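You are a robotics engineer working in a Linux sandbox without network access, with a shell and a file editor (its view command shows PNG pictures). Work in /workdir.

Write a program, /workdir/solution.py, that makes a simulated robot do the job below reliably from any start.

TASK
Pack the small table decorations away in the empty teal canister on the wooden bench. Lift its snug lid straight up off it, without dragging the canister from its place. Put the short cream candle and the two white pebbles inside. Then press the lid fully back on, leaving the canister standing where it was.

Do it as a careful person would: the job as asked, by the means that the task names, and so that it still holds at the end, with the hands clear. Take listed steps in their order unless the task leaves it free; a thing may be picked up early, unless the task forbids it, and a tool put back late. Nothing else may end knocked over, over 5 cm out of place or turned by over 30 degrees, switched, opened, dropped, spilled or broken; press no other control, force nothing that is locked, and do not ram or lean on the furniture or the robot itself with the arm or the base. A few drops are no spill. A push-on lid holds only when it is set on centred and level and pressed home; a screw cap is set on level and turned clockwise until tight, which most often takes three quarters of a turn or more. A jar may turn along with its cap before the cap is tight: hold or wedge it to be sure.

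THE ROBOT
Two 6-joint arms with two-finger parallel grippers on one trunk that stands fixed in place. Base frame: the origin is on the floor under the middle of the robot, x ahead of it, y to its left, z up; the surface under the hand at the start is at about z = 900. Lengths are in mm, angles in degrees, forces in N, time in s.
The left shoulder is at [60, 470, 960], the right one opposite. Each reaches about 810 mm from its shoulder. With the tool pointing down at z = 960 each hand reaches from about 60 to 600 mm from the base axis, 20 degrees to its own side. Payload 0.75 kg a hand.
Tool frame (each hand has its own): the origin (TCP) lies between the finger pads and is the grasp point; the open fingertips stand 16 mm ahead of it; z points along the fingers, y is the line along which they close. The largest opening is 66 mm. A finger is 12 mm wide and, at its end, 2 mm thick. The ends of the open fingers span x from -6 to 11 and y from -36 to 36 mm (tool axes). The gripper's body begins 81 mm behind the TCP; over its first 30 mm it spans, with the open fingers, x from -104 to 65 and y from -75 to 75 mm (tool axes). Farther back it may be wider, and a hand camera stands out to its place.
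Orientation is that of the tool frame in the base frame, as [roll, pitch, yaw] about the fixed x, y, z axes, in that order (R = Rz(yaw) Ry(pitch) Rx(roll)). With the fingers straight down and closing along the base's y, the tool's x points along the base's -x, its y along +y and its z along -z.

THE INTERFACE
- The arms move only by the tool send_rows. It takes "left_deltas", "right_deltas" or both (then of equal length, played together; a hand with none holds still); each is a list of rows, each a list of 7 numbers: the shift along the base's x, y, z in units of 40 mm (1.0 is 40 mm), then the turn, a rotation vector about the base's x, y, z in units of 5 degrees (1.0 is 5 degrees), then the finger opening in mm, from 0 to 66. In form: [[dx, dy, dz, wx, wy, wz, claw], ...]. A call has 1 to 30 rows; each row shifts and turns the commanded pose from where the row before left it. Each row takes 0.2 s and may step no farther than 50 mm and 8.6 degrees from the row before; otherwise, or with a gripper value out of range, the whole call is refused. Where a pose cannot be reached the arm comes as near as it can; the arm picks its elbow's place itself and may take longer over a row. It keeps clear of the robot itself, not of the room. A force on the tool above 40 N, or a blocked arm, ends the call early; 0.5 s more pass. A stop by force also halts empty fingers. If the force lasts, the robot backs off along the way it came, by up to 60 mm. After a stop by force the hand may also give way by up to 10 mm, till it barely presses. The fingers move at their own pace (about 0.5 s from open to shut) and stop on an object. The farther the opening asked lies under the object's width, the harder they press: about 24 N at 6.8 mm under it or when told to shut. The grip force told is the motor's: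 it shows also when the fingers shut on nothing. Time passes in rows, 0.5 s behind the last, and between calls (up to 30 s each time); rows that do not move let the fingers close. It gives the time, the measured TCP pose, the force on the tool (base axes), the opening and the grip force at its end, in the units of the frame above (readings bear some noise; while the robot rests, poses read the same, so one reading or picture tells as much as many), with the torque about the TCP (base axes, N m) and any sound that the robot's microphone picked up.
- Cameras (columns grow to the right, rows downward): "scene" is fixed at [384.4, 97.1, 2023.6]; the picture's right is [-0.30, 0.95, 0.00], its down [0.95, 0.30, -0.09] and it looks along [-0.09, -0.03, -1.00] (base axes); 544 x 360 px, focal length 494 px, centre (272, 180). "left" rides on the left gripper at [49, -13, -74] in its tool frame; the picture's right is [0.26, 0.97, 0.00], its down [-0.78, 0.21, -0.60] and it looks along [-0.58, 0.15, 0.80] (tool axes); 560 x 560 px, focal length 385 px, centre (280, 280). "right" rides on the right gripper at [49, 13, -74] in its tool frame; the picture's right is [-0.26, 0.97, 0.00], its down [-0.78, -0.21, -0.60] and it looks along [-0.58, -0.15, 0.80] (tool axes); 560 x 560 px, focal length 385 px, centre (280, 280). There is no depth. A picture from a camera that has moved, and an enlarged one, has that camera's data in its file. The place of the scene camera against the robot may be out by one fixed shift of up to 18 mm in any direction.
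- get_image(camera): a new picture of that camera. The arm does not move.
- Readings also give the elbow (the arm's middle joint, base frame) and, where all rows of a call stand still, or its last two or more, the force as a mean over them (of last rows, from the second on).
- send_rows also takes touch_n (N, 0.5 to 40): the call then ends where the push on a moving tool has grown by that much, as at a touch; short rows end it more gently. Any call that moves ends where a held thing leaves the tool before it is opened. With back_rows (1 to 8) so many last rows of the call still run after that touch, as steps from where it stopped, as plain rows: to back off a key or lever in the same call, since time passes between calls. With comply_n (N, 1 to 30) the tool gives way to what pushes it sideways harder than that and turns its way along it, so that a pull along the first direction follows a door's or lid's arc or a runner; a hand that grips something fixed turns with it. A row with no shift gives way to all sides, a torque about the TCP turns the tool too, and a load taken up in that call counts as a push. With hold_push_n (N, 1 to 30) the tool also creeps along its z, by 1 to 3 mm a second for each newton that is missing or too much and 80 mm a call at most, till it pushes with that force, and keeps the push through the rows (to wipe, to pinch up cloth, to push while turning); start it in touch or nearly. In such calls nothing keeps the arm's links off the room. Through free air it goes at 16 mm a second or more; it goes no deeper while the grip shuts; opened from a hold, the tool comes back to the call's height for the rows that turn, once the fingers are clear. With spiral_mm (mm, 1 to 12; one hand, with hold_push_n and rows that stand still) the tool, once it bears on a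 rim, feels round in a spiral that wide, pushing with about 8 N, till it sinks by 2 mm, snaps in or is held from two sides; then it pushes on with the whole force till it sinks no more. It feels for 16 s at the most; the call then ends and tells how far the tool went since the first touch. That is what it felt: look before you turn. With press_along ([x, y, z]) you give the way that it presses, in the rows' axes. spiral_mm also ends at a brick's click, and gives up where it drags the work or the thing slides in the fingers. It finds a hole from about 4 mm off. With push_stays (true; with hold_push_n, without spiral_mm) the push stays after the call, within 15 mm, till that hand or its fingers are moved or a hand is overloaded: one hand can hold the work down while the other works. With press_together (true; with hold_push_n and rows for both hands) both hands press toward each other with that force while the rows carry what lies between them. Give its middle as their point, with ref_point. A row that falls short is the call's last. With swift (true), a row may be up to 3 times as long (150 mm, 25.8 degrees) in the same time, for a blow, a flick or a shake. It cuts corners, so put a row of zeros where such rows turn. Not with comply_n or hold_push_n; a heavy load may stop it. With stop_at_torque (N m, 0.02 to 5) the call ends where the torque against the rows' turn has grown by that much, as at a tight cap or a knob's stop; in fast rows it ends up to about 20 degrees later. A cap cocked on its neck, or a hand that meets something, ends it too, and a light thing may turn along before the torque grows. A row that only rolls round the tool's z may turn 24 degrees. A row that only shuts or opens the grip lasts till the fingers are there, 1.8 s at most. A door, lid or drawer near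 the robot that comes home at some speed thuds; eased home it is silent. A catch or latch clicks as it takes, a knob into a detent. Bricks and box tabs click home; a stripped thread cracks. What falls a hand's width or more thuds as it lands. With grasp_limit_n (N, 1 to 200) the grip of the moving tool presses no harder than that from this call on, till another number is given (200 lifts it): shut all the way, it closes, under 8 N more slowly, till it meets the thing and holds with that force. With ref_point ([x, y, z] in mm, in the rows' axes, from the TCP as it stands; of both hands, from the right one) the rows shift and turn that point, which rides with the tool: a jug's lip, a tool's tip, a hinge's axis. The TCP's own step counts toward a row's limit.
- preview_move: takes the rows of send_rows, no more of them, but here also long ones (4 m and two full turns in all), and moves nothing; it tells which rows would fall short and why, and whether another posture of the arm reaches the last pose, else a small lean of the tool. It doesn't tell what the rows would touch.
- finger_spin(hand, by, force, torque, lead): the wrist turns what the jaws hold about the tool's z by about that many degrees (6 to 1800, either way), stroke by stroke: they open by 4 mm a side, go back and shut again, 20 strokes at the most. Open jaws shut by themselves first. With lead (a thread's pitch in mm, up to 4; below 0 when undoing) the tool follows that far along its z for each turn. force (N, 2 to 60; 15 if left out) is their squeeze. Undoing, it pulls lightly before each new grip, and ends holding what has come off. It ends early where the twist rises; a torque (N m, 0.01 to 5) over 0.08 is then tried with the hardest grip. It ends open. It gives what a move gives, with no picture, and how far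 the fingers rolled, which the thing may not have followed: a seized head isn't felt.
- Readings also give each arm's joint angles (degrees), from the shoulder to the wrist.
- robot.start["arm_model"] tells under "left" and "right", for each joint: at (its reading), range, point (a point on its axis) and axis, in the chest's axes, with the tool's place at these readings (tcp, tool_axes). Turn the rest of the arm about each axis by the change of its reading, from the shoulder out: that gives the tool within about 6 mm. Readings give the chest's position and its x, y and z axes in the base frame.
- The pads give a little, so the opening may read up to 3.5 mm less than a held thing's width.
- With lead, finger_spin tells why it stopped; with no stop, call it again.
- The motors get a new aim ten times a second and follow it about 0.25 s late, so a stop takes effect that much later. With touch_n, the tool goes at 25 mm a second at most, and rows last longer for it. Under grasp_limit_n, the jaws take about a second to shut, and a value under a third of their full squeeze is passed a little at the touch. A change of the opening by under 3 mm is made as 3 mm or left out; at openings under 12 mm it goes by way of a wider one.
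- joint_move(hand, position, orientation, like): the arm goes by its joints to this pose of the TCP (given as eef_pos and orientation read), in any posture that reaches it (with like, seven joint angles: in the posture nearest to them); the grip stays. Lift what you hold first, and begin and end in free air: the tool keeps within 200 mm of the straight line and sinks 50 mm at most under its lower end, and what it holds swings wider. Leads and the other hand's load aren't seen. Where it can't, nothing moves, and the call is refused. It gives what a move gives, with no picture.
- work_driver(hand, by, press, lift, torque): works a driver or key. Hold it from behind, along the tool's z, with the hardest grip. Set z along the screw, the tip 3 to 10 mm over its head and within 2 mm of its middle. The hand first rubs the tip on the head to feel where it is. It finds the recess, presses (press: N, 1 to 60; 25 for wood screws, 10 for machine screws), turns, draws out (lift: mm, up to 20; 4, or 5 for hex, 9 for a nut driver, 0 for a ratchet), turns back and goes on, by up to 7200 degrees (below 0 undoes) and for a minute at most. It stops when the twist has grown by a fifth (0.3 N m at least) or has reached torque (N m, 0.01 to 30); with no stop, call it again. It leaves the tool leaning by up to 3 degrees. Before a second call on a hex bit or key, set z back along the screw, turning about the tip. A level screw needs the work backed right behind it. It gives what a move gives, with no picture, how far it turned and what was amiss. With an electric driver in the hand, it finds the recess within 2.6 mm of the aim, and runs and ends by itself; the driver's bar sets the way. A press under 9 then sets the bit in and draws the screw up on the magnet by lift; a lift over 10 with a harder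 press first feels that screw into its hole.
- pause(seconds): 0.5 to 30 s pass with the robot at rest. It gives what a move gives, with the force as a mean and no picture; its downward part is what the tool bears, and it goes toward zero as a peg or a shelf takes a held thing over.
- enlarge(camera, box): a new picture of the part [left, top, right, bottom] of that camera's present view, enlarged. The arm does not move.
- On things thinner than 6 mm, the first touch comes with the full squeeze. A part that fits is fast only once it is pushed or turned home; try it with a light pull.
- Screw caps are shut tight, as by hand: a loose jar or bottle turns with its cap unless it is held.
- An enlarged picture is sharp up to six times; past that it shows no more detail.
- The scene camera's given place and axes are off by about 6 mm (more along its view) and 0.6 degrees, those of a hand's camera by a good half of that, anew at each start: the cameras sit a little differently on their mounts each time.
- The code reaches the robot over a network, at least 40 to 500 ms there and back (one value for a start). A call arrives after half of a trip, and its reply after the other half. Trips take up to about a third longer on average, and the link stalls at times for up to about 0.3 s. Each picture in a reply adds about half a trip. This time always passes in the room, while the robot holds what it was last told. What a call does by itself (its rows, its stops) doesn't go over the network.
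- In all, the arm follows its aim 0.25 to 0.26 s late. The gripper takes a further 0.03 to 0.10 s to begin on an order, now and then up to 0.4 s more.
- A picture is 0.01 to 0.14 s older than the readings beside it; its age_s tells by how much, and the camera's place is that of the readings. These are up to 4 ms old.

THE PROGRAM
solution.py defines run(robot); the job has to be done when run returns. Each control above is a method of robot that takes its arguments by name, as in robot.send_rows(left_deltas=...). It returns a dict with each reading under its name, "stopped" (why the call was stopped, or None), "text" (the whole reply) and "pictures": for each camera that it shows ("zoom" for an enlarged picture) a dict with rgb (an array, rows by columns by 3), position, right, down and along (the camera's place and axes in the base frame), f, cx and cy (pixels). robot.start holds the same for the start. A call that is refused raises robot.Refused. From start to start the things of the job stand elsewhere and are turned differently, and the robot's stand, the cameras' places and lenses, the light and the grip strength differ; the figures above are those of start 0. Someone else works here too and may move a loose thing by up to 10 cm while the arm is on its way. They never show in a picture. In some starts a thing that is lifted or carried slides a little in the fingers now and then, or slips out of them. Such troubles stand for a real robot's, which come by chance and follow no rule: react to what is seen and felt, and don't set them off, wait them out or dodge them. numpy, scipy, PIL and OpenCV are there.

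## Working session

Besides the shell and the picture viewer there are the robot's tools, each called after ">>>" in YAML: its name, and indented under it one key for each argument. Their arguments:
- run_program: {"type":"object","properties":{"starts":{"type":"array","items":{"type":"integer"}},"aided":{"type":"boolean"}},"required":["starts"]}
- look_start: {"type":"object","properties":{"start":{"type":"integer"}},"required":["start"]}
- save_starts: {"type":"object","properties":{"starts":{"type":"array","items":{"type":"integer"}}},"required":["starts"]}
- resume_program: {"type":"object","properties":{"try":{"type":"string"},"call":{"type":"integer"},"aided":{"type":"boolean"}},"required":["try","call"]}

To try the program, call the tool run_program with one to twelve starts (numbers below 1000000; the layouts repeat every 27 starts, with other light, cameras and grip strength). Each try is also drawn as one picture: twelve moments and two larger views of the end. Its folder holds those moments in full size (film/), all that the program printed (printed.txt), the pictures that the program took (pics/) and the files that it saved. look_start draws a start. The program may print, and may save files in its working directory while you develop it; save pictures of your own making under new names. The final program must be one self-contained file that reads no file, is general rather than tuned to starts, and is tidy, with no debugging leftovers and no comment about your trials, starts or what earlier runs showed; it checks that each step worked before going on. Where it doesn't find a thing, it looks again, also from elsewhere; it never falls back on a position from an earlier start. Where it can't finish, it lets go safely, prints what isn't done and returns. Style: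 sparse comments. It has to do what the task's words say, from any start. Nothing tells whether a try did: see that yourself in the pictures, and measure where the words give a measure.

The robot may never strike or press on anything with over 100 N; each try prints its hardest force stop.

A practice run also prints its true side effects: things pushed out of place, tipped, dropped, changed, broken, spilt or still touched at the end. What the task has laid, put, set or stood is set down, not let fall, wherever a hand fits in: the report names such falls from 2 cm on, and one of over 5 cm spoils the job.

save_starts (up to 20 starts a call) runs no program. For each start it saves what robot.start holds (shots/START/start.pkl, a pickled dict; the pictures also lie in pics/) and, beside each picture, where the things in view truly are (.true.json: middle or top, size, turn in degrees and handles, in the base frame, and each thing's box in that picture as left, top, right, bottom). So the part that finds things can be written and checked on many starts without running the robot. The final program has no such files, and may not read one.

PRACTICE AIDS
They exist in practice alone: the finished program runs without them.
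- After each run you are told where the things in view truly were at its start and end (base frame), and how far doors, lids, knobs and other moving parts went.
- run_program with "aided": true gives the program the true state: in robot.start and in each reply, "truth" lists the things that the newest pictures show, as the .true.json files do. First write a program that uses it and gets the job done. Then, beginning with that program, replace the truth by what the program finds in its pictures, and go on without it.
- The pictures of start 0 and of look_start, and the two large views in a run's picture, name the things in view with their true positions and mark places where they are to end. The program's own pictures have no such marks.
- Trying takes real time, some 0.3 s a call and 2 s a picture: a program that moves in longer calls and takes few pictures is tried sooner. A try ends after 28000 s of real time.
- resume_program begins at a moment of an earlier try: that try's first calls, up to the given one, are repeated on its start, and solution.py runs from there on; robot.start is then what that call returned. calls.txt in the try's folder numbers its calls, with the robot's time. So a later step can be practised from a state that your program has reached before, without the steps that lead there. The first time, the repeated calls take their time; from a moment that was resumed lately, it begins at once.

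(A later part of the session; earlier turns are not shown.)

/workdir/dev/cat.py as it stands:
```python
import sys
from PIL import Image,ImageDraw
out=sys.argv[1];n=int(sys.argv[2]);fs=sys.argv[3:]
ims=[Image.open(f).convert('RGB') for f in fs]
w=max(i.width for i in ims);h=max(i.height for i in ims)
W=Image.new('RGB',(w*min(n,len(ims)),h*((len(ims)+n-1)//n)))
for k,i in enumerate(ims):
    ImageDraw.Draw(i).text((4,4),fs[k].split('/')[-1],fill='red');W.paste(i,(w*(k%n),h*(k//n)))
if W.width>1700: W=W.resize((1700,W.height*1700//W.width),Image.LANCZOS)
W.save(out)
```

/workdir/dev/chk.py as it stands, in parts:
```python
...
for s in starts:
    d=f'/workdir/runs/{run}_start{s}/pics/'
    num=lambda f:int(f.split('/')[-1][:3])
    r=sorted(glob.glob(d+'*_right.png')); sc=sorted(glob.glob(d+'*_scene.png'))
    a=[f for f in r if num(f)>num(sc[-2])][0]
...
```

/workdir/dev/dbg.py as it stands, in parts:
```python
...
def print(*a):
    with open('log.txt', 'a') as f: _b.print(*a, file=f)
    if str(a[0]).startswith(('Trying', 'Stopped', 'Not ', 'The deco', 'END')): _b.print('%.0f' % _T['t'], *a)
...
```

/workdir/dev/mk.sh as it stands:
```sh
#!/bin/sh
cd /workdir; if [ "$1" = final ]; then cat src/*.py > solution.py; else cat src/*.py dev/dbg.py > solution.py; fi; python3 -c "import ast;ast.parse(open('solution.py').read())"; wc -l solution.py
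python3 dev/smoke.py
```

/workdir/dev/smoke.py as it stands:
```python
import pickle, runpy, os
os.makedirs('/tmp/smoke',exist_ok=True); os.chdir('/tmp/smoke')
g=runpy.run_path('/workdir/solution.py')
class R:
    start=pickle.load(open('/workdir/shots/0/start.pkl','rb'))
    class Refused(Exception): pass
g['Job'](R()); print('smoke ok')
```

```bash
cd /workdir && for d in runs/0{2[3-9],30,36}_start*; do [ -f $d/log.txt ] && echo "$(basename $d) $(grep -E 'pick right lid|left the tool' $d/log.txt | sed -E 's/.*pick right lid (w[0-9.]+).*swing(-?[0-9]+) lean(-?[0-9]+)/\1,l\3/; s/.*left the tool.*/SLIP/' | tr '\n' ' ') | $(grep -E 'held.* lid' $d/log.txt | sed -E 's/.*dhold (\[[^]]*\]).*/\1/' | tr -s ' ' | head -3 | tr '\n' ' ')"; done | cut -c1-170
```

```text
024_start11 w19.4,l8 w19.4,l10  | [-0.7 -0.5 -0.6] [ 0.1 -0.4 0.1] 
024_start16 w19.6,l10 w19.6,l10  | [ 0.4 -0.1 1.8] [-0.6 -0.2 0.6] 
024_start18 w19.7,l-0 w19.7,l-0  | [ 0.6 -0.5 0.8] [-0.4 -0.3 0.4] 
024_start9 w19.5,l21 w19.6,l20  | [-0.3 -0.5 0.1] [-0.1 -0.7 -0.1] 
025_start0 w20.0,l25 w19.8,l25  | [-1. -0.4 0.1] [-0.6 -0.3 0.2] 
025_start15 w19.6,l0 w19.8,l0  | [ 0.2 -0.1 0.6] [ 0.1 -0.1 0.3] 
025_start19 w20.0,l-0 w19.8,l0  | [ 0.2 0. -0.3] [-0.7 -0.4 0.2] 
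025_start4 w19.4,l15 w19.4,l15  | [ 0.8 -0.5 1.5] [-1.2 -0.3 0.3] 
026_start0 w19.7,l25  | 
026_start10 w19.2,l5  | 
026_start15 w19.6,l-0  | 
026_start19 w20.0,l-0 w20.0,l0  | 
026_start4 w19.4,l15 w19.8,l15 w19.8,l15 SLIP w19.8,l15  | [-0.8 -0.2 0.4] 
026_start9 w19.5,l21  | 
027_start1 w20.0,l30 w19.8,l30  | [0.3 0.3 0.4] [-0.2 -0.1 0.3] 
027_start12 w18.6,l-0 SLIP w18.5,l-0  | [ 0.8 0.5 -2. ] [-0. -0.4 0.4] 
027_start16 w19.6,l10 w19.2,l10  | [ 1.4 -0.1 3.6] [-1.2 -0.3 -0.2] 
027_start18 w18.7,l0 w18.7,l0  | [-0.1 0.3 -1.8] [-0.8 -0.4 0.9] 
027_start3 w19.8,l30  | [-0.4 -0.1 -0.7] 
027_start5 w18.9,l10 w18.9,l10  | [-0.8 -0.4 -0.7] [-0.3 -0.4 0.1] 
028_start28 w19.7,l30 w19.7,l30  | [ 0.8 -0.1 1.3] [0.1 1. 0.5] 
028_start30 w19.9,l30 w19.9,l30 SLIP w19.9,l29  | [-0.5 -0.6 0.4] [ 0.2 -5.3 1.5] 
028_start33 w20.0,l21 w19.2,l20  | [-0.7 -0.2 -0.9] [ 0.1 -0.2 -1.2] 
028_start35 w19.7,l18 w19.7,l15  | [-0.8 -0.3 -1.8] [-3. -0.2 -0.4] 
028_start36 w20.0,l20 w20.0,l20  | [-1.2 -0.1 -1.8] [-0.7 -0.4 -0.8] 
028_start39 w18.5,l0 w18.5,l-0  | [-0.3 0.4 -2.6] [-0.3 -0.4 0.3] 
029_start1 w20.0,l30 w20.2,l30  | [ 0.4 -0.3 0.4] [-0.3 -0.4 0.4] 
029_start12 w18.6,l-0 w18.6,l0  | [-0.4 0. -1.1] [-0. -0.5 0.5] 
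029_start16 w18.5,l10 w18.9,l10  | [-0.1 -0.3 -0.3] [-0.9 -0. 0.8] 
029_start33 w20.0,l21 w19.6,l20  | [-0.6 -0.5 -0.8] [-0.6 -0.5 -1. ] 
029_start4 w18.7,l15 w18.7,l15 w19.1,l15 w19.4,l15  | [ 0.9 -0.1 0.4] [-3.4 -0.1 0.6] [-2.2 0. -1.5] 
029_start8 w19.1,l17 w19.4,l20  | [-1.4 -0.3 -0.1] [-0.8 -0.5 -0.3] 
030_start29 w18.6,l-0 w18.6,l0  | [-0. -0.3 -0.2] [-1. -0.3 -0.7] 
030_start31 w19.1,l15 w19.3,l15  | [-1.2 -0.1 0.1] [-1.1 -0.3 0.2] 
030_start32 w18.6,l10 w19.0,l10  | [-0.5 -0.2 -1.1] [-0.9 -0.2 -0.3] 
030_start34 w18.9,l17 w18.9,l15  | [-1.1 -0.3 -1.2] [-1.4 -0.3 -0.9] 
030_start37 w18.9,l5 w18.9,l5  | [ 0. -0.2 -0.6] [-1.4 -0.4 0. ] 
030_start38 w18.9,l8 w18.9,l10  | [ 0.1 -0.3 0.3] [-0.2 -0.2 -0. ] 
030_start40 w19.2,l18 w20.0,l20  | [-0.4 -0.1 1.1] [-1. -0.1 0.2] 
030_start41 w18.7,l0 w18.7,l0  | [-0. -0.7 -1.3] [-0. -0.5 0.5] [-0.1 -0.5 0.1] 
036_start12 w18.7,l-0 SLIP w18.6,l-0  | [ 0.3 -0.6 -2. ] [-0. -0.2 -0.2] 
036_start17 w19.0,l12 w19.9,l15  | [-1. -0.2 0.6] [-3.5 -0. -0.1] 
036_start2 w18.4,l-0 w18.6,l-0  | [-0.3 -0.3 0. ] [-0.2 -0.4 -0.3] 
036_start7 w19.2,l15 w20.0,l20  | [-0.7 -0.3 -1.4] [-0.2 -0.1 -0.2] 
```

```bash
cd /workdir && sed -n 86,95p runs/037_start26/calls.txt | tr '\n' ';'; echo; sed -n 262,269p runs/037_start26/calls.txt | tr '\n' ';'; echo; sed -n 243,253p runs/038_start9500/calls.txt | tr '\n' ';'; echo; sed -n 82,90p runs/038_start3158/calls.txt | tr '\n' ';'; echo; python3 dev/cat.py dev/v.png 4 runs/037_start26/pics/098_right.png runs/037_start26/pics/118_scene.png runs/037_start26/pics/292_right.png runs/037_start26/pics/308_scene.png runs/037_start22/pics/050_scene.png runs/037_start22/pics/055_left.png runs/037_start22/pics/058_left.png runs/037_start22/pics/061_scene.png
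```

```text
86 130.0 s send_rows;87 131.0 s send_rows;88 131.9 s send_rows;89 133.5 s send_rows;90 136.4 s send_rows;91 138.1 s send_rows;92 139.4 s send_rows;93 140.9 s send_rows;94 148.0 s send_rows;95 150.6 s send_rows;
262 451.6 s send_rows;263 453.2 s send_rows;264 454.8 s send_rows;265 456.0 s send_rows;266 457.5 s send_rows;267 458.9 s send_rows;268 463.7 s send_rows;269 463.9 s get_image;
243 357.0 s send_rows;244 357.8 s send_rows;245 359.2 s send_rows;246 360.6 s send_rows;247 362.0 s send_rows;248 363.2 s send_rows;249 366.1 s send_rows;250 367.5 s send_rows;251 368.7 s send_rows;252 373.4 s send_rows;253 373.4 s get_image;
82 144.8 s send_rows;83 146.0 s send_rows;84 147.8 s send_rows;85 150.8 s send_rows;86 152.7 s send_rows;87 154.3 s send_rows;88 156.0 s send_rows;89 163.3 s send_rows;90 166.1 s send_rows;
```

View /workdir/dev/v.png

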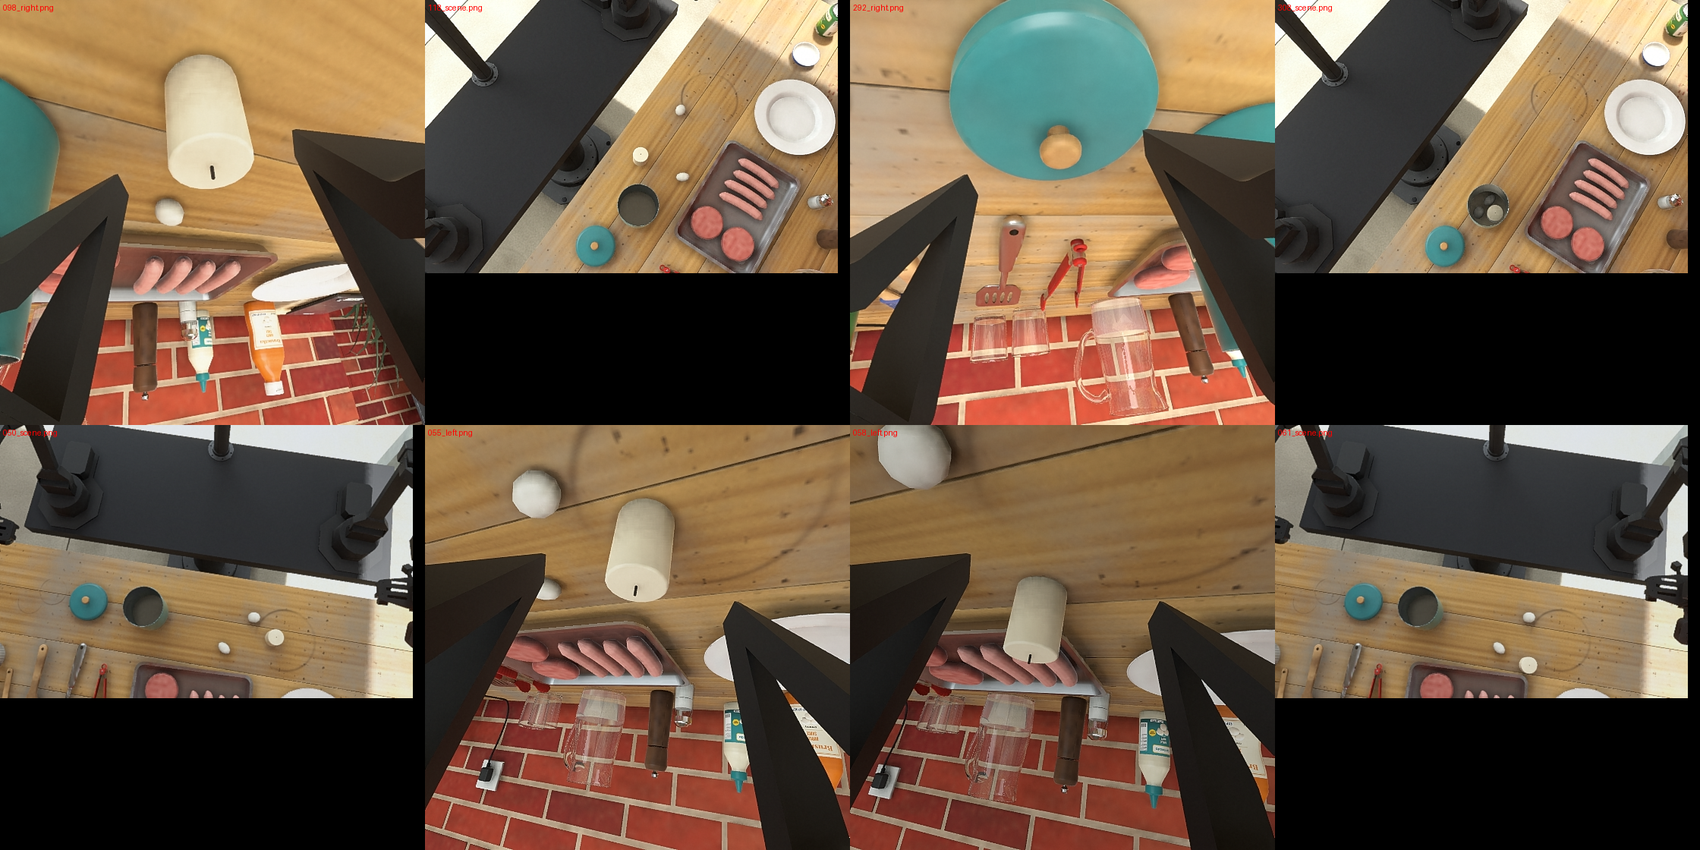

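```bash
cd /workdir && cat > solution.py <<'E'
import numpy as np
def run(robot):
    r = robot.start
    print('start', r['right_eef_pos'], r['right_orientation'], r['right_grip_width'], r['right_finger_force'])
    def show():
        g = robot.get_image(camera='right')
        t = [(x.get('name'), x.get('middle')) for x in g.get('truth', []) if x.get('name') in ('candle', 'lid')]
        return t
    print(show())
    for k in range(9):
        r = robot.send_rows(right_deltas=[[0, 0, 0.1, 0, 0, 0, 0]] * (1 if k < 8 else 10))
        print(r['time'], r['right_eef_pos'], r['right_grip_width'], r['right_finger_force'], r['stopped'], show())
E
```

```text
(no output)
```

>>> resume_program:
  try: "037_start26"
  call: 89
  aided: true

```text
start 26: the program ran to its end; ended at 149 s after 19 calls; force stops 0; side effects: candle is still touched; picture: runs/039_start26/film.png
truly, at the start (base frame, mm): candle middle [519.0, 308.0, 934.0], turned -7.0 degrees; pebble middle [526.0, 75.0, 910.0], turned 39.0 degrees; pebble middle [408.0, 244.0, 911.0], turned 101.0 degrees; ramekin middle [640.0, -500.0, 923.0], turned -90.0 degrees; dip dish middle [630.0, 620.0, 915.0], turned -90.0 degrees; lid middle [471.0, -76.0, 1043.0], turned -6.0 degrees; sponge middle [640.0, -630.0, 916.0]
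truly, at the end (base frame, mm): canister middle [471.0, -76.0, 967.0], turned -6.0 degrees; candle middle [393.0, 49.0, 991.0], turned -25.0 degrees; pebble middle [526.0, 75.0, 910.0], turned 39.0 degrees; pebble middle [408.0, 244.0, 911.0], turned 101.0 degrees; beef patty middle [652.0, 5.0, 913.0], turned -90.0 degrees; lid middle [433.0, -225.0, 922.0], turned -27.0 degrees; meat tray middle [700.0, 90.0, 912.0], turned -88.0 degrees; sausage middle [706.0, 102.0, 916.0]; sausage middle [700.0, 139.0, 916.0]; sausage middle [706.0, 176.0, 916.0]; sausage middle [700.0, 213.0, 916.0]; beef patty middle [752.0, 5.0, 913.0], turned -40.0 degrees; tongs middle [755.0, -140.0, 915.0], turned 5.0 degrees; dip dish middle [630.0, 620.0, 915.0], turned -90.0 degrees
truly, parts that move: fifth drink can ring pull turns from 0 (shut) to 100 (open) degrees: -0 at the start, -0 to -0 on the way, -0 at the end
start [389.6, 57.7, 962.6] [-178.9, 27.0, -140.9] 42.6 32.9
[('candle', None), ('lid', None)]
135.0 [389.3, 57.2, 964.5] 42.6 32.7 None [('candle', None), ('lid', None)]
136.3 [389.0, 57.3, 967.3] 42.6 32.8 None [('candle', None), ('lid', None)]
137.7 [389.1, 57.5, 972.7] 42.6 33.4 None [('candle', None), ('lid', None)]
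139.2 [389.5, 57.5, 977.1] 42.6 33.0 None [('candle', None), ('lid', None)]
141.5 [389.8, 57.3, 983.9] 0.9 33.0 stopped in row 1 (right hand): the held thing left the tool; the commanded pose is now the measured one [('candle', None), ('lid', None)]
142.8 [390.0, 57.1, 990.3] 0.9 32.9 None [('candle', None), ('lid', None)]
144.2 [390.2, 57.4, 996.3] 0.9 32.7 None [('candle', None), ('lid', None)]
145.6 [390.2, 56.9, 999.8] 0.9 32.7 None [('candle', None), ('lid', None)]
148.8 [390.2, 56.9, 1041.2] 0.9 33.3 None [('candle', None), ('lid', None)]
```

```bash
cd /workdir && ls runs/039_start26/pics | grep png | tr '\n' ' '; python3 dev/cat.py dev/v.png 5 $(ls runs/039_start26/pics/*_right.png | tail -10)
```

```text
112_right.png 114_right.png 116_right.png 118_right.png 120_right.png 123_right.png 125_right.png 127_right.png 129_right.png 131_right.png 
```

View /workdir/dev/v.png

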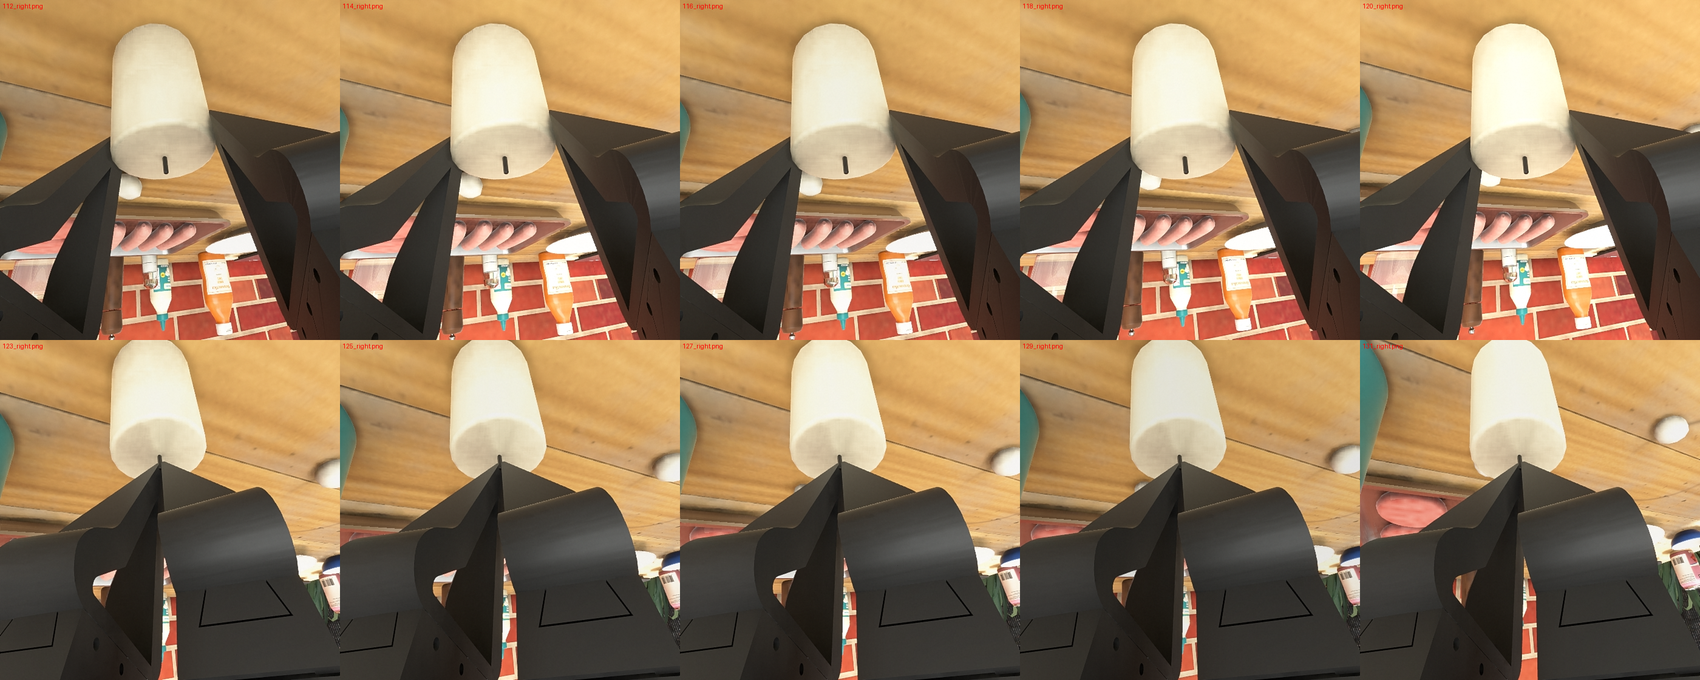

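```bash
cd /workdir && dev/mk.sh final && md5sum solution.py dev/final_v1.py && python3 -c "
import random
random.seed(5)
used={s%27 for s in [1042,2097,3158,4213,5270,6331,7386,8445,9500,10561,11618,12673]}
rest=[k for k in range(27) if k not in used]; random.shuffle(rest)
o=[k for k in range(27) if k in used]; random.shuffle(o)
print([27*random.randrange(500,36000)+k for k in rest+o])"
```

```text
1270 solution.py
smoke ok
1c075994f27ee5c7e0b32f6e63185959  solution.py
1c075994f27ee5c7e0b32f6e63185959  dev/final_v1.py
[335667, 702600, 295917, 140800, 259063, 800606, 237692, 247494, 16632, 22910, 384121, 394776, 306983, 308077, 525410, 568506, 365423, 967649, 375853, 334936, 361880, 691588, 542191, 51669, 652605, 747665, 307168]
```

>>> run_program:
  starts: [335667,702600,295917,140800,259063,800606,237692,247494,16632,22910,384121,394776]

```text
start 335667: the program ran to its end; ended at 379 s after 202 calls; force stops 0; side effects: none; picture: runs/040_start335667/film.png
truly, at the start (base frame, mm): canister middle [415.0, -9.0, 967.0], turned 157.0 degrees; candle middle [388.0, 309.0, 934.0], turned 169.0 degrees; pebble middle [411.0, 238.0, 910.0], turned -39.0 degrees; pebble middle [420.0, 115.0, 911.0], turned -40.0 degrees; ramekin middle [590.0, -450.0, 923.0], turned -90.0 degrees; sponge middle [590.0, -580.0, 916.0]; dip dish middle [580.0, 670.0, 915.0], turned -90.0 degrees; dinner plate middle [650.0, 470.0, 912.0], turned -90.0 degrees
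truly, at the end (base frame, mm): canister middle [415.0, -11.0, 967.0], turned 157.0 degrees; candle middle [420.0, -36.0, 938.0], turned 101.0 degrees; pebble middle [449.0, 1.0, 916.0], turned -75.0 degrees; pebble middle [396.0, 17.0, 917.0], turned 48.0 degrees; ramekin middle [590.0, -450.0, 923.0], turned -90.0 degrees; sponge middle [590.0, -580.0, 916.0]; dip dish middle [580.0, 670.0, 915.0], turned -90.0 degrees; dinner plate middle [650.0, 470.0, 912.0], turned -90.0 degrees
The decorations are packed and the lid is on.

start 702600: the program ran to its end; ended at 296 s after 173 calls; force stops 0; side effects: none; picture: runs/040_start702600/film.png
truly, at the start (base frame, mm): canister middle [362.0, -14.0, 967.0], turned 95.0 degrees; candle middle [433.0, 89.0, 934.0], turned -21.0 degrees; pebble middle [350.0, 101.0, 910.0], turned -129.0 degrees; pebble middle [271.0, 121.0, 911.0], turned 65.0 degrees; ramekin middle [590.0, -500.0, 923.0], turned -90.0 degrees; dip dish middle [580.0, 620.0, 915.0], turned -90.0 degrees; sponge middle [590.0, -630.0, 916.0]; fifth drink can ring pull middle [595.0, 752.0, 1014.0], turned to -0.0 degrees (shut 0.0, open 100.0); dinner plate middle [650.0, 420.0, 912.0], turned -90.0 degrees; drink can middle [590.0, 750.0, 958.0], turned -70.0 degrees
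truly, at the end (base frame, mm): canister middle [362.0, -14.0, 967.0], turned 94.0 degrees; candle middle [351.0, -15.0, 926.0], turned 101.0 degrees; pebble middle [373.0, -47.0, 915.0], turned -179.0 degrees; ramekin middle [590.0, -500.0, 923.0], turned -90.0 degrees; dip dish middle [580.0, 620.0, 915.0], turned -90.0 degrees; sponge middle [590.0, -630.0, 916.0]; dinner plate middle [650.0, 420.0, 912.0], turned -90.0 degrees
truly, parts that move: fifth drink can ring pull turns from 0 (shut) to 100 (open) degrees: -0 at the start, -0 to -0 on the way, -0 at the end
The decorations are packed and the lid is on.

start 295917: the program ran to its end; ended at 386 s after 202 calls; force stops 0; side effects: none; picture: runs/040_start295917/film.png
truly, at the start (base frame, mm): canister middle [347.0, -161.0, 967.0], turned 47.0 degrees; candle middle [366.0, 128.0, 934.0], turned -38.0 degrees; pebble middle [470.0, 21.0, 910.0], turned -86.0 degrees; pebble middle [277.0, 108.0, 911.0], turned 47.0 degrees; lid middle [347.0, -161.0, 1043.0], turned 47.0 degrees; dip dish middle [580.0, 570.0, 915.0], turned -90.0 degrees; ramekin middle [590.0, -550.0, 923.0], turned -90.0 degrees; fifth drink can ring pull middle [595.0, 702.0, 1014.0], turned to -0.0 degrees (shut 0.0, open 100.0); drink can middle [590.0, 700.0, 958.0], turned -70.0 degrees; sponge middle [590.0, -680.0, 916.0]; dinner plate middle [650.0, 370.0, 912.0], turned -90.0 degrees
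truly, at the end (base frame, mm): canister middle [346.0, -162.0, 967.0], turned 47.0 degrees; pebble middle [364.0, -131.0, 916.0], turned -36.0 degrees; lid middle [346.0, -162.0, 1043.0], turned 57.0 degrees; ramekin middle [590.0, -550.0, 923.0], turned -90.0 degrees; dip dish middle [580.0, 570.0, 915.0], turned -90.0 degrees; sponge middle [590.0, -680.0, 916.0]; dinner plate middle [650.0, 370.0, 912.0], turned -90.0 degrees
truly, parts that move: fifth drink can ring pull turns from 0 (shut) to 100 (open) degrees: -0 at the start, -0 to -0 on the way, -0 at the end
The decorations are packed and the lid is on.

start 140800: the program ran to its end; ended at 458 s after 261 calls; force stops 0; side effects: none; picture: runs/040_start140800/film.png
truly, at the start (base frame, mm): canister middle [394.0, -120.0, 967.0], turned -10.0 degrees; candle middle [412.0, 244.0, 934.0], turned -21.0 degrees; pebble middle [462.0, 109.0, 910.0], turned 55.0 degrees; pebble middle [362.0, 182.0, 911.0], turned 103.0 degrees; lid middle [394.0, -120.0, 1043.0], turned -10.0 degrees; dip dish middle [580.0, 570.0, 915.0], turned -90.0 degrees; ramekin middle [590.0, -550.0, 923.0], turned -90.0 degrees; fifth drink can ring pull middle [595.0, 702.0, 1014.0], turned to -0.0 degrees (shut 0.0, open 100.0); drink can middle [590.0, 700.0, 958.0], turned -70.0 degrees; sponge middle [590.0, -680.0, 916.0]; dinner plate middle [650.0, 370.0, 912.0], turned -90.0 degrees
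truly, at the end (base frame, mm): canister middle [394.0, -120.0, 967.0], turned -10.0 degrees; pebble middle [375.0, -123.0, 914.0], turned -147.0 degrees; lid middle [394.0, -120.0, 1043.0], turned -11.0 degrees; ramekin middle [590.0, -550.0, 923.0], turned -90.0 degrees; sponge middle [590.0, -680.0, 916.0]; dinner plate middle [650.0, 370.0, 912.0], turned -90.0 degrees
truly, parts that move: fifth drink can ring pull turns from 0 (shut) to 100 (open) degrees: -0 at the start, -0 to -0 on the way, -0 at the end
The decorations are packed and the lid is on.

start 259063: the program ran to its end; ended at 400 s after 236 calls; force stops 0; side effects: none; picture: runs/040_start259063/film.png
truly, at the start (base frame, mm): canister middle [442.0, -34.0, 967.0], turned -2.0 degrees; candle middle [435.0, 243.0, 934.0], turned -167.0 degrees; pebble middle [543.0, 62.0, 910.0], turned 144.0 degrees; pebble middle [358.0, 187.0, 911.0], turned -29.0 degrees; lid middle [442.0, -34.0, 1043.0], turned -2.0 degrees; ramekin middle [640.0, -550.0, 923.0], turned -90.0 degrees
truly, at the end (base frame, mm): canister middle [443.0, -35.0, 967.0], turned -2.0 degrees; pebble middle [451.0, -6.0, 914.0], turned -104.0 degrees; dip dish middle [630.0, 570.0, 915.0], turned -90.0 degrees; ramekin middle [640.0, -550.0, 923.0], turned -90.0 degrees
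truly, parts that move: fifth drink can ring pull turns from 0 (shut) to 100 (open) degrees: -0 at the start, -0 to -0 on the way, -0 at the end
The decorations are packed and the lid is on.

start 800606: the program ran to its end; ended at 474 s after 264 calls; force stops 0; side effects: none; picture: runs/040_start800606/film.png
truly, at the start (base frame, mm): canister middle [402.0, -160.0, 967.0], turned -42.0 degrees; candle middle [450.0, 230.0, 934.0], turned 174.0 degrees; pebble middle [492.0, 68.0, 910.0], turned 159.0 degrees; pebble middle [282.0, 169.0, 911.0], turned 126.0 degrees; lid middle [402.0, -160.0, 1043.0], turned -42.0 degrees; ramekin middle [590.0, -550.0, 923.0], turned -90.0 degrees; dip dish middle [580.0, 570.0, 915.0], turned -90.0 degrees; fifth drink can ring pull middle [595.0, 702.0, 1014.0], turned to -0.0 degrees (shut 0.0, open 100.0); drink can middle [590.0, 700.0, 958.0], turned -70.0 degrees; sponge middle [590.0, -680.0, 916.0]; dinner plate middle [650.0, 370.0, 912.0], turned -90.0 degrees
truly, at the end (base frame, mm): canister middle [402.0, -160.0, 967.0], turned -42.0 degrees; candle middle [391.0, -141.0, 938.0], turned -144.0 degrees; pebble middle [432.0, -142.0, 916.0], turned -35.0 degrees; pebble middle [419.0, -168.0, 915.0], turned 18.0 degrees; lid middle [402.0, -160.0, 1043.0], turned -30.0 degrees; ramekin middle [590.0, -550.0, 923.0], turned -90.0 degrees; dip dish middle [580.0, 570.0, 915.0], turned -90.0 degrees; fifth drink can ring pull middle [595.0, 702.0, 1014.0], turned to -0.0 degrees (shut 0.0, open 100.0); sponge middle [590.0, -680.0, 916.0]; drink can middle [590.0, 700.0, 958.0], turned -70.0 degrees; dinner plate middle [650.0, 370.0, 912.0], turned -90.0 degrees
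truly, parts that move: fifth drink can ring pull turns from 0 (shut) to 100 (open) degrees: -0 at the start, -0 to -0 on the way, -0 at the end
Trying again: the candle is not where it was.
The decorations are packed and the lid is on.

start 237692: the program ran to its end; ended at 384 s after 210 calls; force stops 0; side effects: none; picture: runs/040_start237692/film.png
truly, at the start (base frame, mm): candle middle [413.0, 311.0, 934.0], turned -47.0 degrees; pebble middle [403.0, 44.0, 910.0], turned -160.0 degrees; pebble middle [320.0, 53.0, 911.0], turned 146.0 degrees; lid middle [417.0, -125.0, 1043.0], turned 132.0 degrees; ramekin middle [640.0, -500.0, 923.0], turned -90.0 degrees; dip dish middle [630.0, 620.0, 915.0], turned -90.0 degrees; sponge middle [640.0, -630.0, 916.0]
truly, at the end (base frame, mm): canister middle [417.0, -126.0, 967.0], turned 132.0 degrees; candle middle [401.0, -120.0, 942.0], turned -135.0 degrees; pebble middle [448.0, -119.0, 914.0], turned -58.0 degrees; pebble middle [428.0, -93.0, 920.0], turned 165.0 degrees; lid middle [417.0, -126.0, 1043.0], turned 132.0 degrees; ramekin middle [640.0, -500.0, 923.0], turned -90.0 degrees; sponge middle [640.0, -630.0, 916.0]; dip dish middle [630.0, 620.0, 915.0], turned -90.0 degrees
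The decorations are packed and the lid is on.

start 247494: the program ran to its end; ended at 398 s after 230 calls; force stops 0; side effects: none; picture: runs/040_start247494/film.png
truly, at the start (base frame, mm): canister middle [299.0, -142.0, 967.0], turned 6.0 degrees; candle middle [378.0, 123.0, 934.0], turned -109.0 degrees; pebble middle [470.0, 69.0, 910.0], turned -119.0 degrees; pebble middle [356.0, 192.0, 911.0], turned -176.0 degrees; lid middle [299.0, -142.0, 1043.0], turned 6.0 degrees; fifth drink can ring pull middle [595.0, 652.0, 1014.0], turned to -0.0 degrees (shut 0.0, open 100.0); dip dish middle [580.0, 520.0, 915.0], turned -90.0 degrees; drink can middle [590.0, 650.0, 958.0], turned -70.0 degrees; ramekin middle [590.0, -600.0, 923.0], turned -90.0 degrees
truly, at the end (base frame, mm): canister middle [296.0, -142.0, 967.0], turned 6.0 degrees; pebble middle [324.0, -132.0, 914.0], turned 41.0 degrees; lid middle [296.0, -142.0, 1043.0], turned 7.0 degrees; dip dish middle [580.0, 520.0, 915.0], turned -90.0 degrees; drink can middle [590.0, 650.0, 958.0], turned -70.0 degrees; ramekin middle [590.0, -600.0, 923.0], turned -90.0 degrees; dinner plate middle [650.0, 320.0, 912.0], turned -90.0 degrees
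truly, parts that move: fifth drink can ring pull turns from 0 (shut) to 100 (open) degrees: -0 at the start, -0 to -0 on the way, -0 at the end
The decorations are packed and the lid is on.

start 16632: the program ran to its end; ended at 449 s after 238 calls; force stops 0; side effects: none; picture: runs/040_start16632/film.png
truly, at the start (base frame, mm): canister middle [418.0, -47.0, 967.0], turned 51.0 degrees; candle middle [466.0, 338.0, 934.0], turned -105.0 degrees; pebble middle [391.0, 198.0, 910.0], turned 38.0 degrees; pebble middle [310.0, 74.0, 911.0], turned 123.0 degrees; ramekin middle [590.0, -500.0, 923.0], turned -90.0 degrees; dip dish middle [580.0, 620.0, 915.0], turned -90.0 degrees; sponge middle [590.0, -630.0, 916.0]; dinner plate middle [650.0, 420.0, 912.0], turned -90.0 degrees
truly, at the end (base frame, mm): canister middle [419.0, -48.0, 967.0], turned 51.0 degrees; candle middle [437.0, -67.0, 938.0], turned -111.0 degrees; pebble middle [438.0, -28.0, 916.0], turned -61.0 degrees; ramekin middle [590.0, -500.0, 923.0], turned -90.0 degrees; sponge middle [590.0, -630.0, 916.0]; dinner plate middle [650.0, 420.0, 912.0], turned -90.0 degrees
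Trying again: the candle has slid down in the fingers.
The decorations are packed and the lid is on.

start 22910: the program ran to its end; ended at 447 s after 238 calls; force stops 0; side effects: none; picture: runs/040_start22910/film.png
truly, at the start (base frame, mm): canister middle [325.0, -114.0, 967.0], turned -150.0 degrees; candle middle [450.0, 152.0, 934.0], turned 105.0 degrees; pebble middle [381.0, 108.0, 910.0], turned -117.0 degrees; pebble middle [318.0, 94.0, 911.0], turned -1.0 degrees; fifth drink can ring pull middle [595.0, 652.0, 1014.0], turned to -0.0 degrees (shut 0.0, open 100.0); dip dish middle [580.0, 520.0, 915.0], turned -90.0 degrees; lid middle [325.0, -114.0, 1043.0], turned -150.0 degrees; drink can middle [590.0, 650.0, 958.0], turned -70.0 degrees; ramekin middle [590.0, -600.0, 923.0], turned -90.0 degrees
truly, at the end (base frame, mm): canister middle [322.0, -113.0, 967.0], turned -150.0 degrees; candle middle [343.0, -123.0, 938.0], turned 7.0 degrees; pebble middle [346.0, -84.0, 916.0], turned -44.0 degrees; pebble middle [311.0, -93.0, 915.0], turned 14.0 degrees; lid middle [322.0, -113.0, 1043.0], turned -162.0 degrees; dip dish middle [580.0, 520.0, 915.0], turned -90.0 degrees; ramekin middle [590.0, -600.0, 923.0], turned -90.0 degrees; dinner plate middle [650.0, 320.0, 912.0], turned -90.0 degrees
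truly, parts that move: fifth drink can ring pull turns from 0 (shut) to 100 (open) degrees: -0 at the start, -0 to -0 on the way, -0 at the end
The decorations are packed and the lid is on.

start 384121: the program ran to its end; ended at 306 s after 171 calls; force stops 0; side effects: none; picture: runs/040_start384121/film.png
truly, at the start (base frame, mm): canister middle [391.0, -173.0, 967.0], turned 72.0 degrees; candle middle [419.0, -8.0, 934.0], turned 56.0 degrees; pebble middle [403.0, 57.0, 910.0], turned 6.0 degrees; pebble middle [342.0, -53.0, 911.0], turned 37.0 degrees; lid middle [391.0, -173.0, 1043.0], turned 72.0 degrees; fifth drink can ring pull middle [645.0, 602.0, 1014.0], turned to -0.0 degrees (shut 0.0, open 100.0); dip dish middle [630.0, 470.0, 915.0], turned -90.0 degrees; drink can middle [640.0, 600.0, 958.0], turned -70.0 degrees
truly, at the end (base frame, mm): canister middle [391.0, -174.0, 967.0], turned 72.0 degrees; lid middle [391.0, -174.0, 1043.0], turned 81.0 degrees; fifth drink can ring pull middle [645.0, 602.0, 1014.0], turned to -0.0 degrees (shut 0.0, open 100.0); dip dish middle [630.0, 470.0, 915.0], turned -90.0 degrees; drink can middle [640.0, 600.0, 958.0], turned -70.0 degrees; ramekin middle [640.0, -650.0, 923.0], turned -90.0 degrees
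truly, parts that move: fifth drink can ring pull turns from 0 (shut) to 100 (open) degrees: -0 at the start, -0 to -0 on the way, -0 at the end
The decorations are packed and the lid is on.

start 394776: the program ran to its end; ended at 436 s after 252 calls; force stops 0; side effects: none; picture: runs/040_start394776/film.png
truly, at the start (base frame, mm): canister middle [489.0, -142.0, 967.0], turned -71.0 degrees; candle middle [586.0, 216.0, 934.0], turned -89.0 degrees; pebble middle [457.0, 81.0, 910.0], turned 156.0 degrees; pebble middle [538.0, 61.0, 911.0], turned -82.0 degrees; lid middle [489.0, -142.0, 1043.0], turned -71.0 degrees
truly, at the end (base frame, mm): canister middle [488.0, -143.0, 967.0], turned -70.0 degrees; candle middle [473.0, -147.0, 926.0], turned -114.0 degrees; pebble middle [504.0, -115.0, 914.0], turned 112.0 degrees; pebble middle [474.0, -109.0, 922.0], turned -153.0 degrees; lid middle [488.0, -143.0, 1043.0], turned -62.0 degrees
The decorations are packed and the lid is on.
```

```bash
cd /workdir && cat > dev/chk2.py <<'E'
import glob,sys,cv2,json,numpy as np
run=sys.argv[1]; starts=sys.argv[2:]
cols=[]
for s in starts:
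    d=f'/workdir/runs/{run}_start{s}/pics/'
    num=lambda f:int(f.split('/')[-1][:3])
    r=sorted(glob.glob(d+'*_right.png')); sc=sorted(glob.glob(d+'*_scene.png'))
    a=[f for f in r if num(f)>num(sc[-2])][0]
    S=220
    last=cv2.imread(sc[-1]).astype(int)
    teal=cv2.GaussianBlur(((last[...,0]+last[...,1])/2-last[...,2]).astype(np.float32),(0,0),10)
    y,x=np.unravel_index(teal.argmax(),teal.shape)
    crop=cv2.getRectSubPix(cv2.imread(sc[-2]),(90,90),(float(x),float(y)))
    ims=[cv2.resize(cv2.imread(a)[:330,115:445],(S,S),interpolation=cv2.INTER_AREA),
         cv2.resize(crop,(S,S),interpolation=cv2.INTER_CUBIC),
         cv2.resize(cv2.imread(r[-1])[:330,115:445],(S,S),interpolation=cv2.INTER_AREA),
         cv2.resize(cv2.imread(sc[-1]),(S*3//2,S),interpolation=cv2.INTER_AREA)]
    cv2.putText(ims[0],s,(5,20),0,0.7,(0,0,255),2)
    cols.append(np.hstack(ims))
if len(cols)%2: cols.append(cols[0]*0)
cv2.imwrite('/workdir/dev/v.png',np.vstack([np.hstack(cols[k:k+2]) for k in range(0,len(cols),2)]))
E
python3 dev/chk2.py 040 335667 702600 295917 140800 259063 800606 237692 247494 16632 22910 384121 394776
```

```text
(no output)
```

View /workdir/dev/v.png

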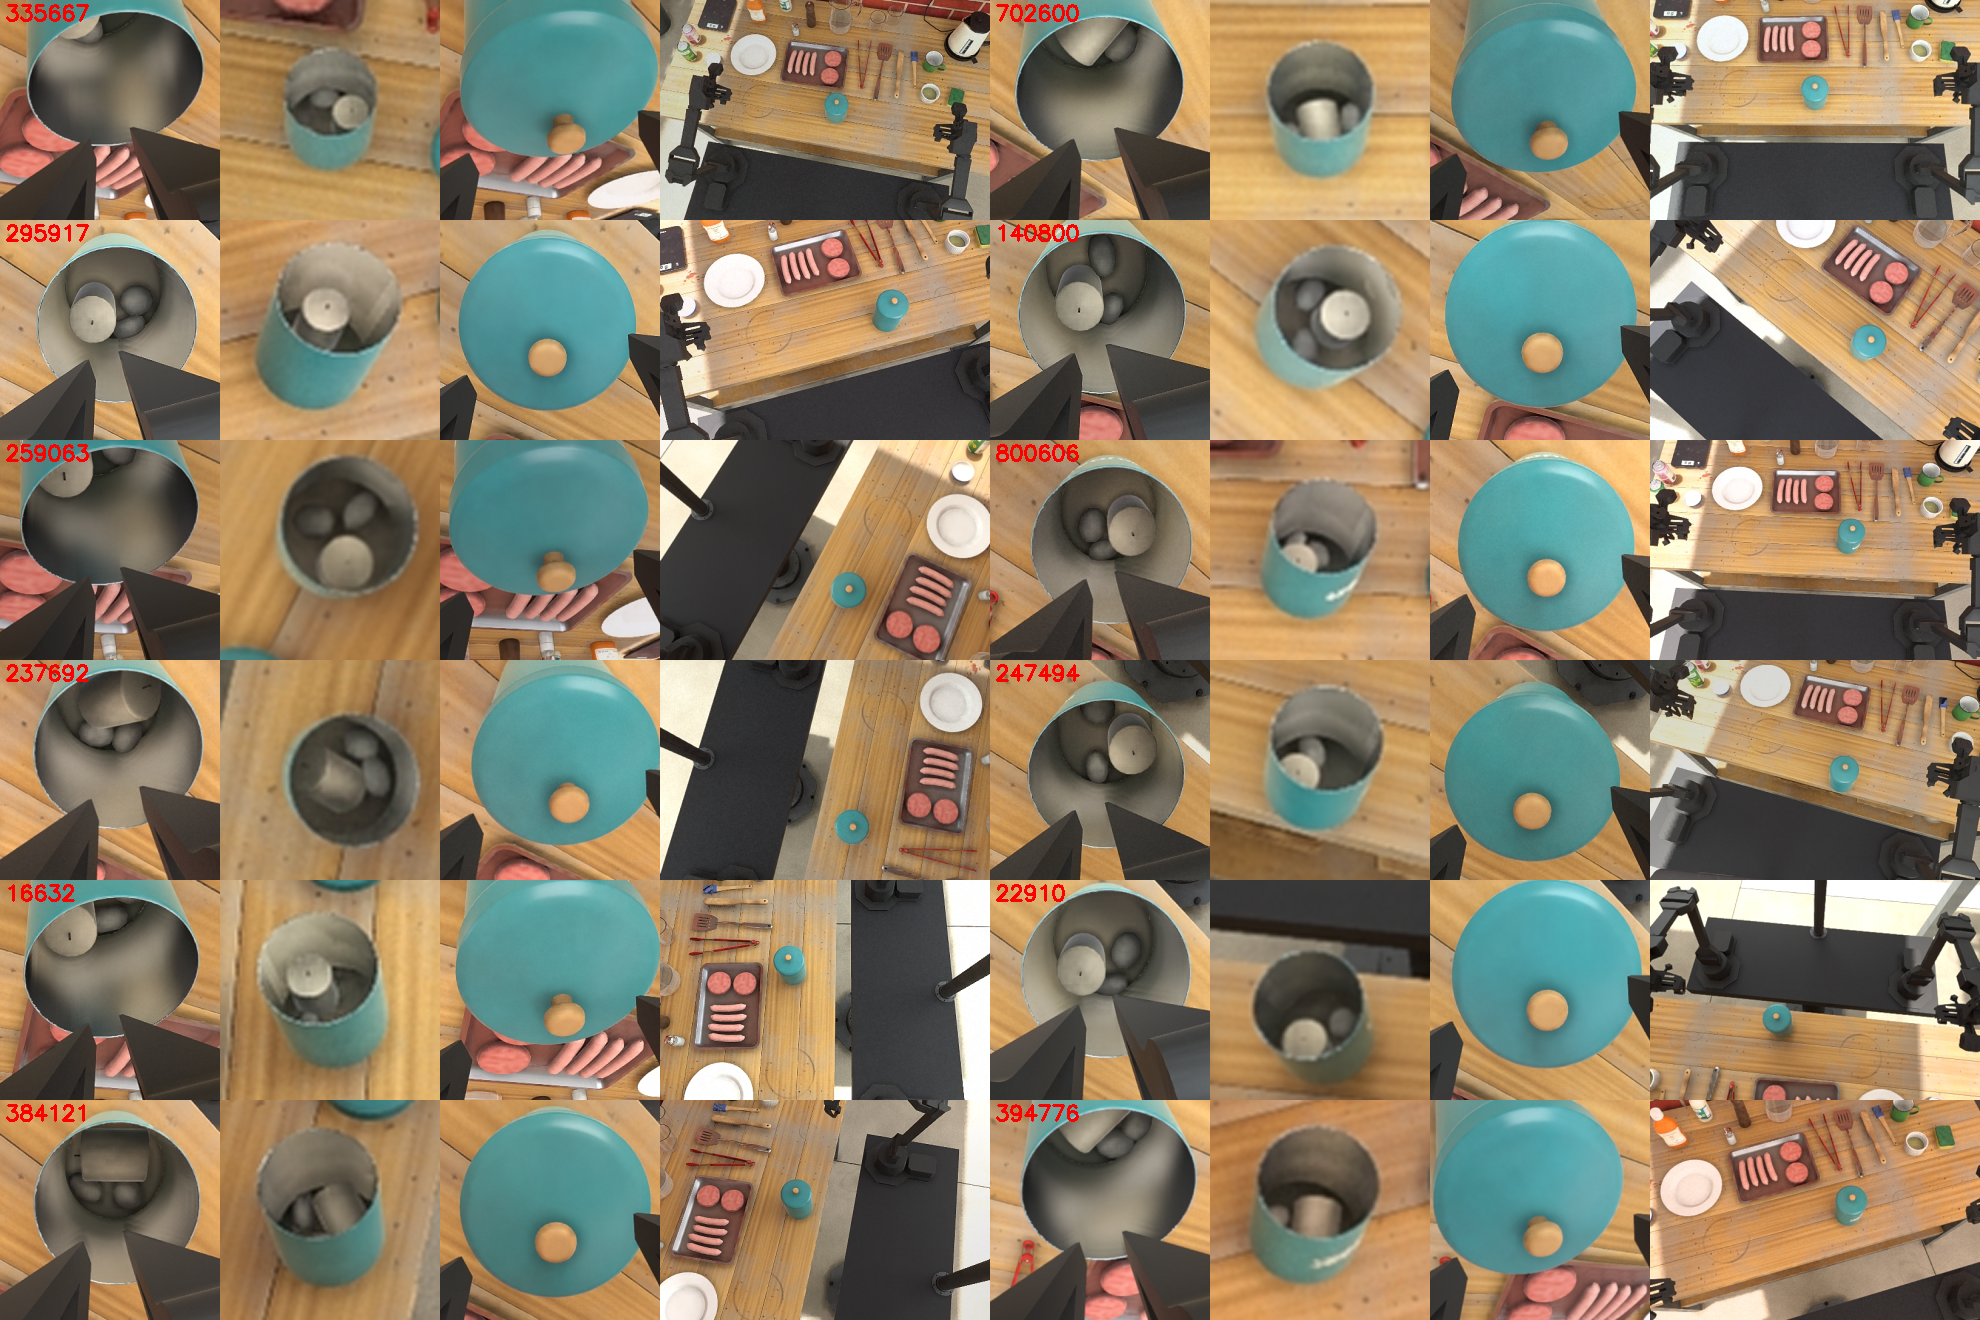

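```bash
cd /workdir && python3 - <<'E'
import glob,cv2,numpy as np
num=lambda f:int(f.split('/')[-1][:3])
rows=[]
for s in ('702600','16632'):
    d=f'/workdir/runs/040_start{s}/pics/'
    sc=sorted(glob.glob(d+'*_scene.png'))
    hands=sorted(glob.glob(d+'*_right.png')+glob.glob(d+'*_left.png'))
    after=[f for f in hands if num(f)>num(sc[-2])][:2]
    last=cv2.imread(sc[-1]).astype(int)
    teal=cv2.GaussianBlur(((last[...,0]+last[...,1])/2-last[...,2]).astype(np.float32),(0,0),10)
    y,x=np.unravel_index(teal.argmax(),teal.shape)
    g=lambda im:(255*(im/255.)**0.6).astype(np.uint8)
    ims=[g(cv2.resize(cv2.imread(f)[:260,150:410],(360,360),interpolation=cv2.INTER_CUBIC)) for f in after]
    ims+=[g(cv2.resize(cv2.getRectSubPix(cv2.imread(f),(80,80),(float(x),float(y))),(360,360),interpolation=cv2.INTER_CUBIC)) for f in sc[-3:-1]]
    rows.append(np.hstack(ims))
sc=sorted(glob.glob('/workdir/runs/040_start800606/pics/*_scene.png'))
rows.append(np.hstack([cv2.resize(cv2.imread(f),(480,318)) for f in sc[2:5]]))
print(sc[2:5])
cv2.imwrite('/workdir/dev/v.png',np.vstack(rows))
E
```

```text
['/workdir/runs/040_start800606/pics/010_scene.png', '/workdir/runs/040_start800606/pics/045_scene.png', '/workdir/runs/040_start800606/pics/053_scene.png']
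```

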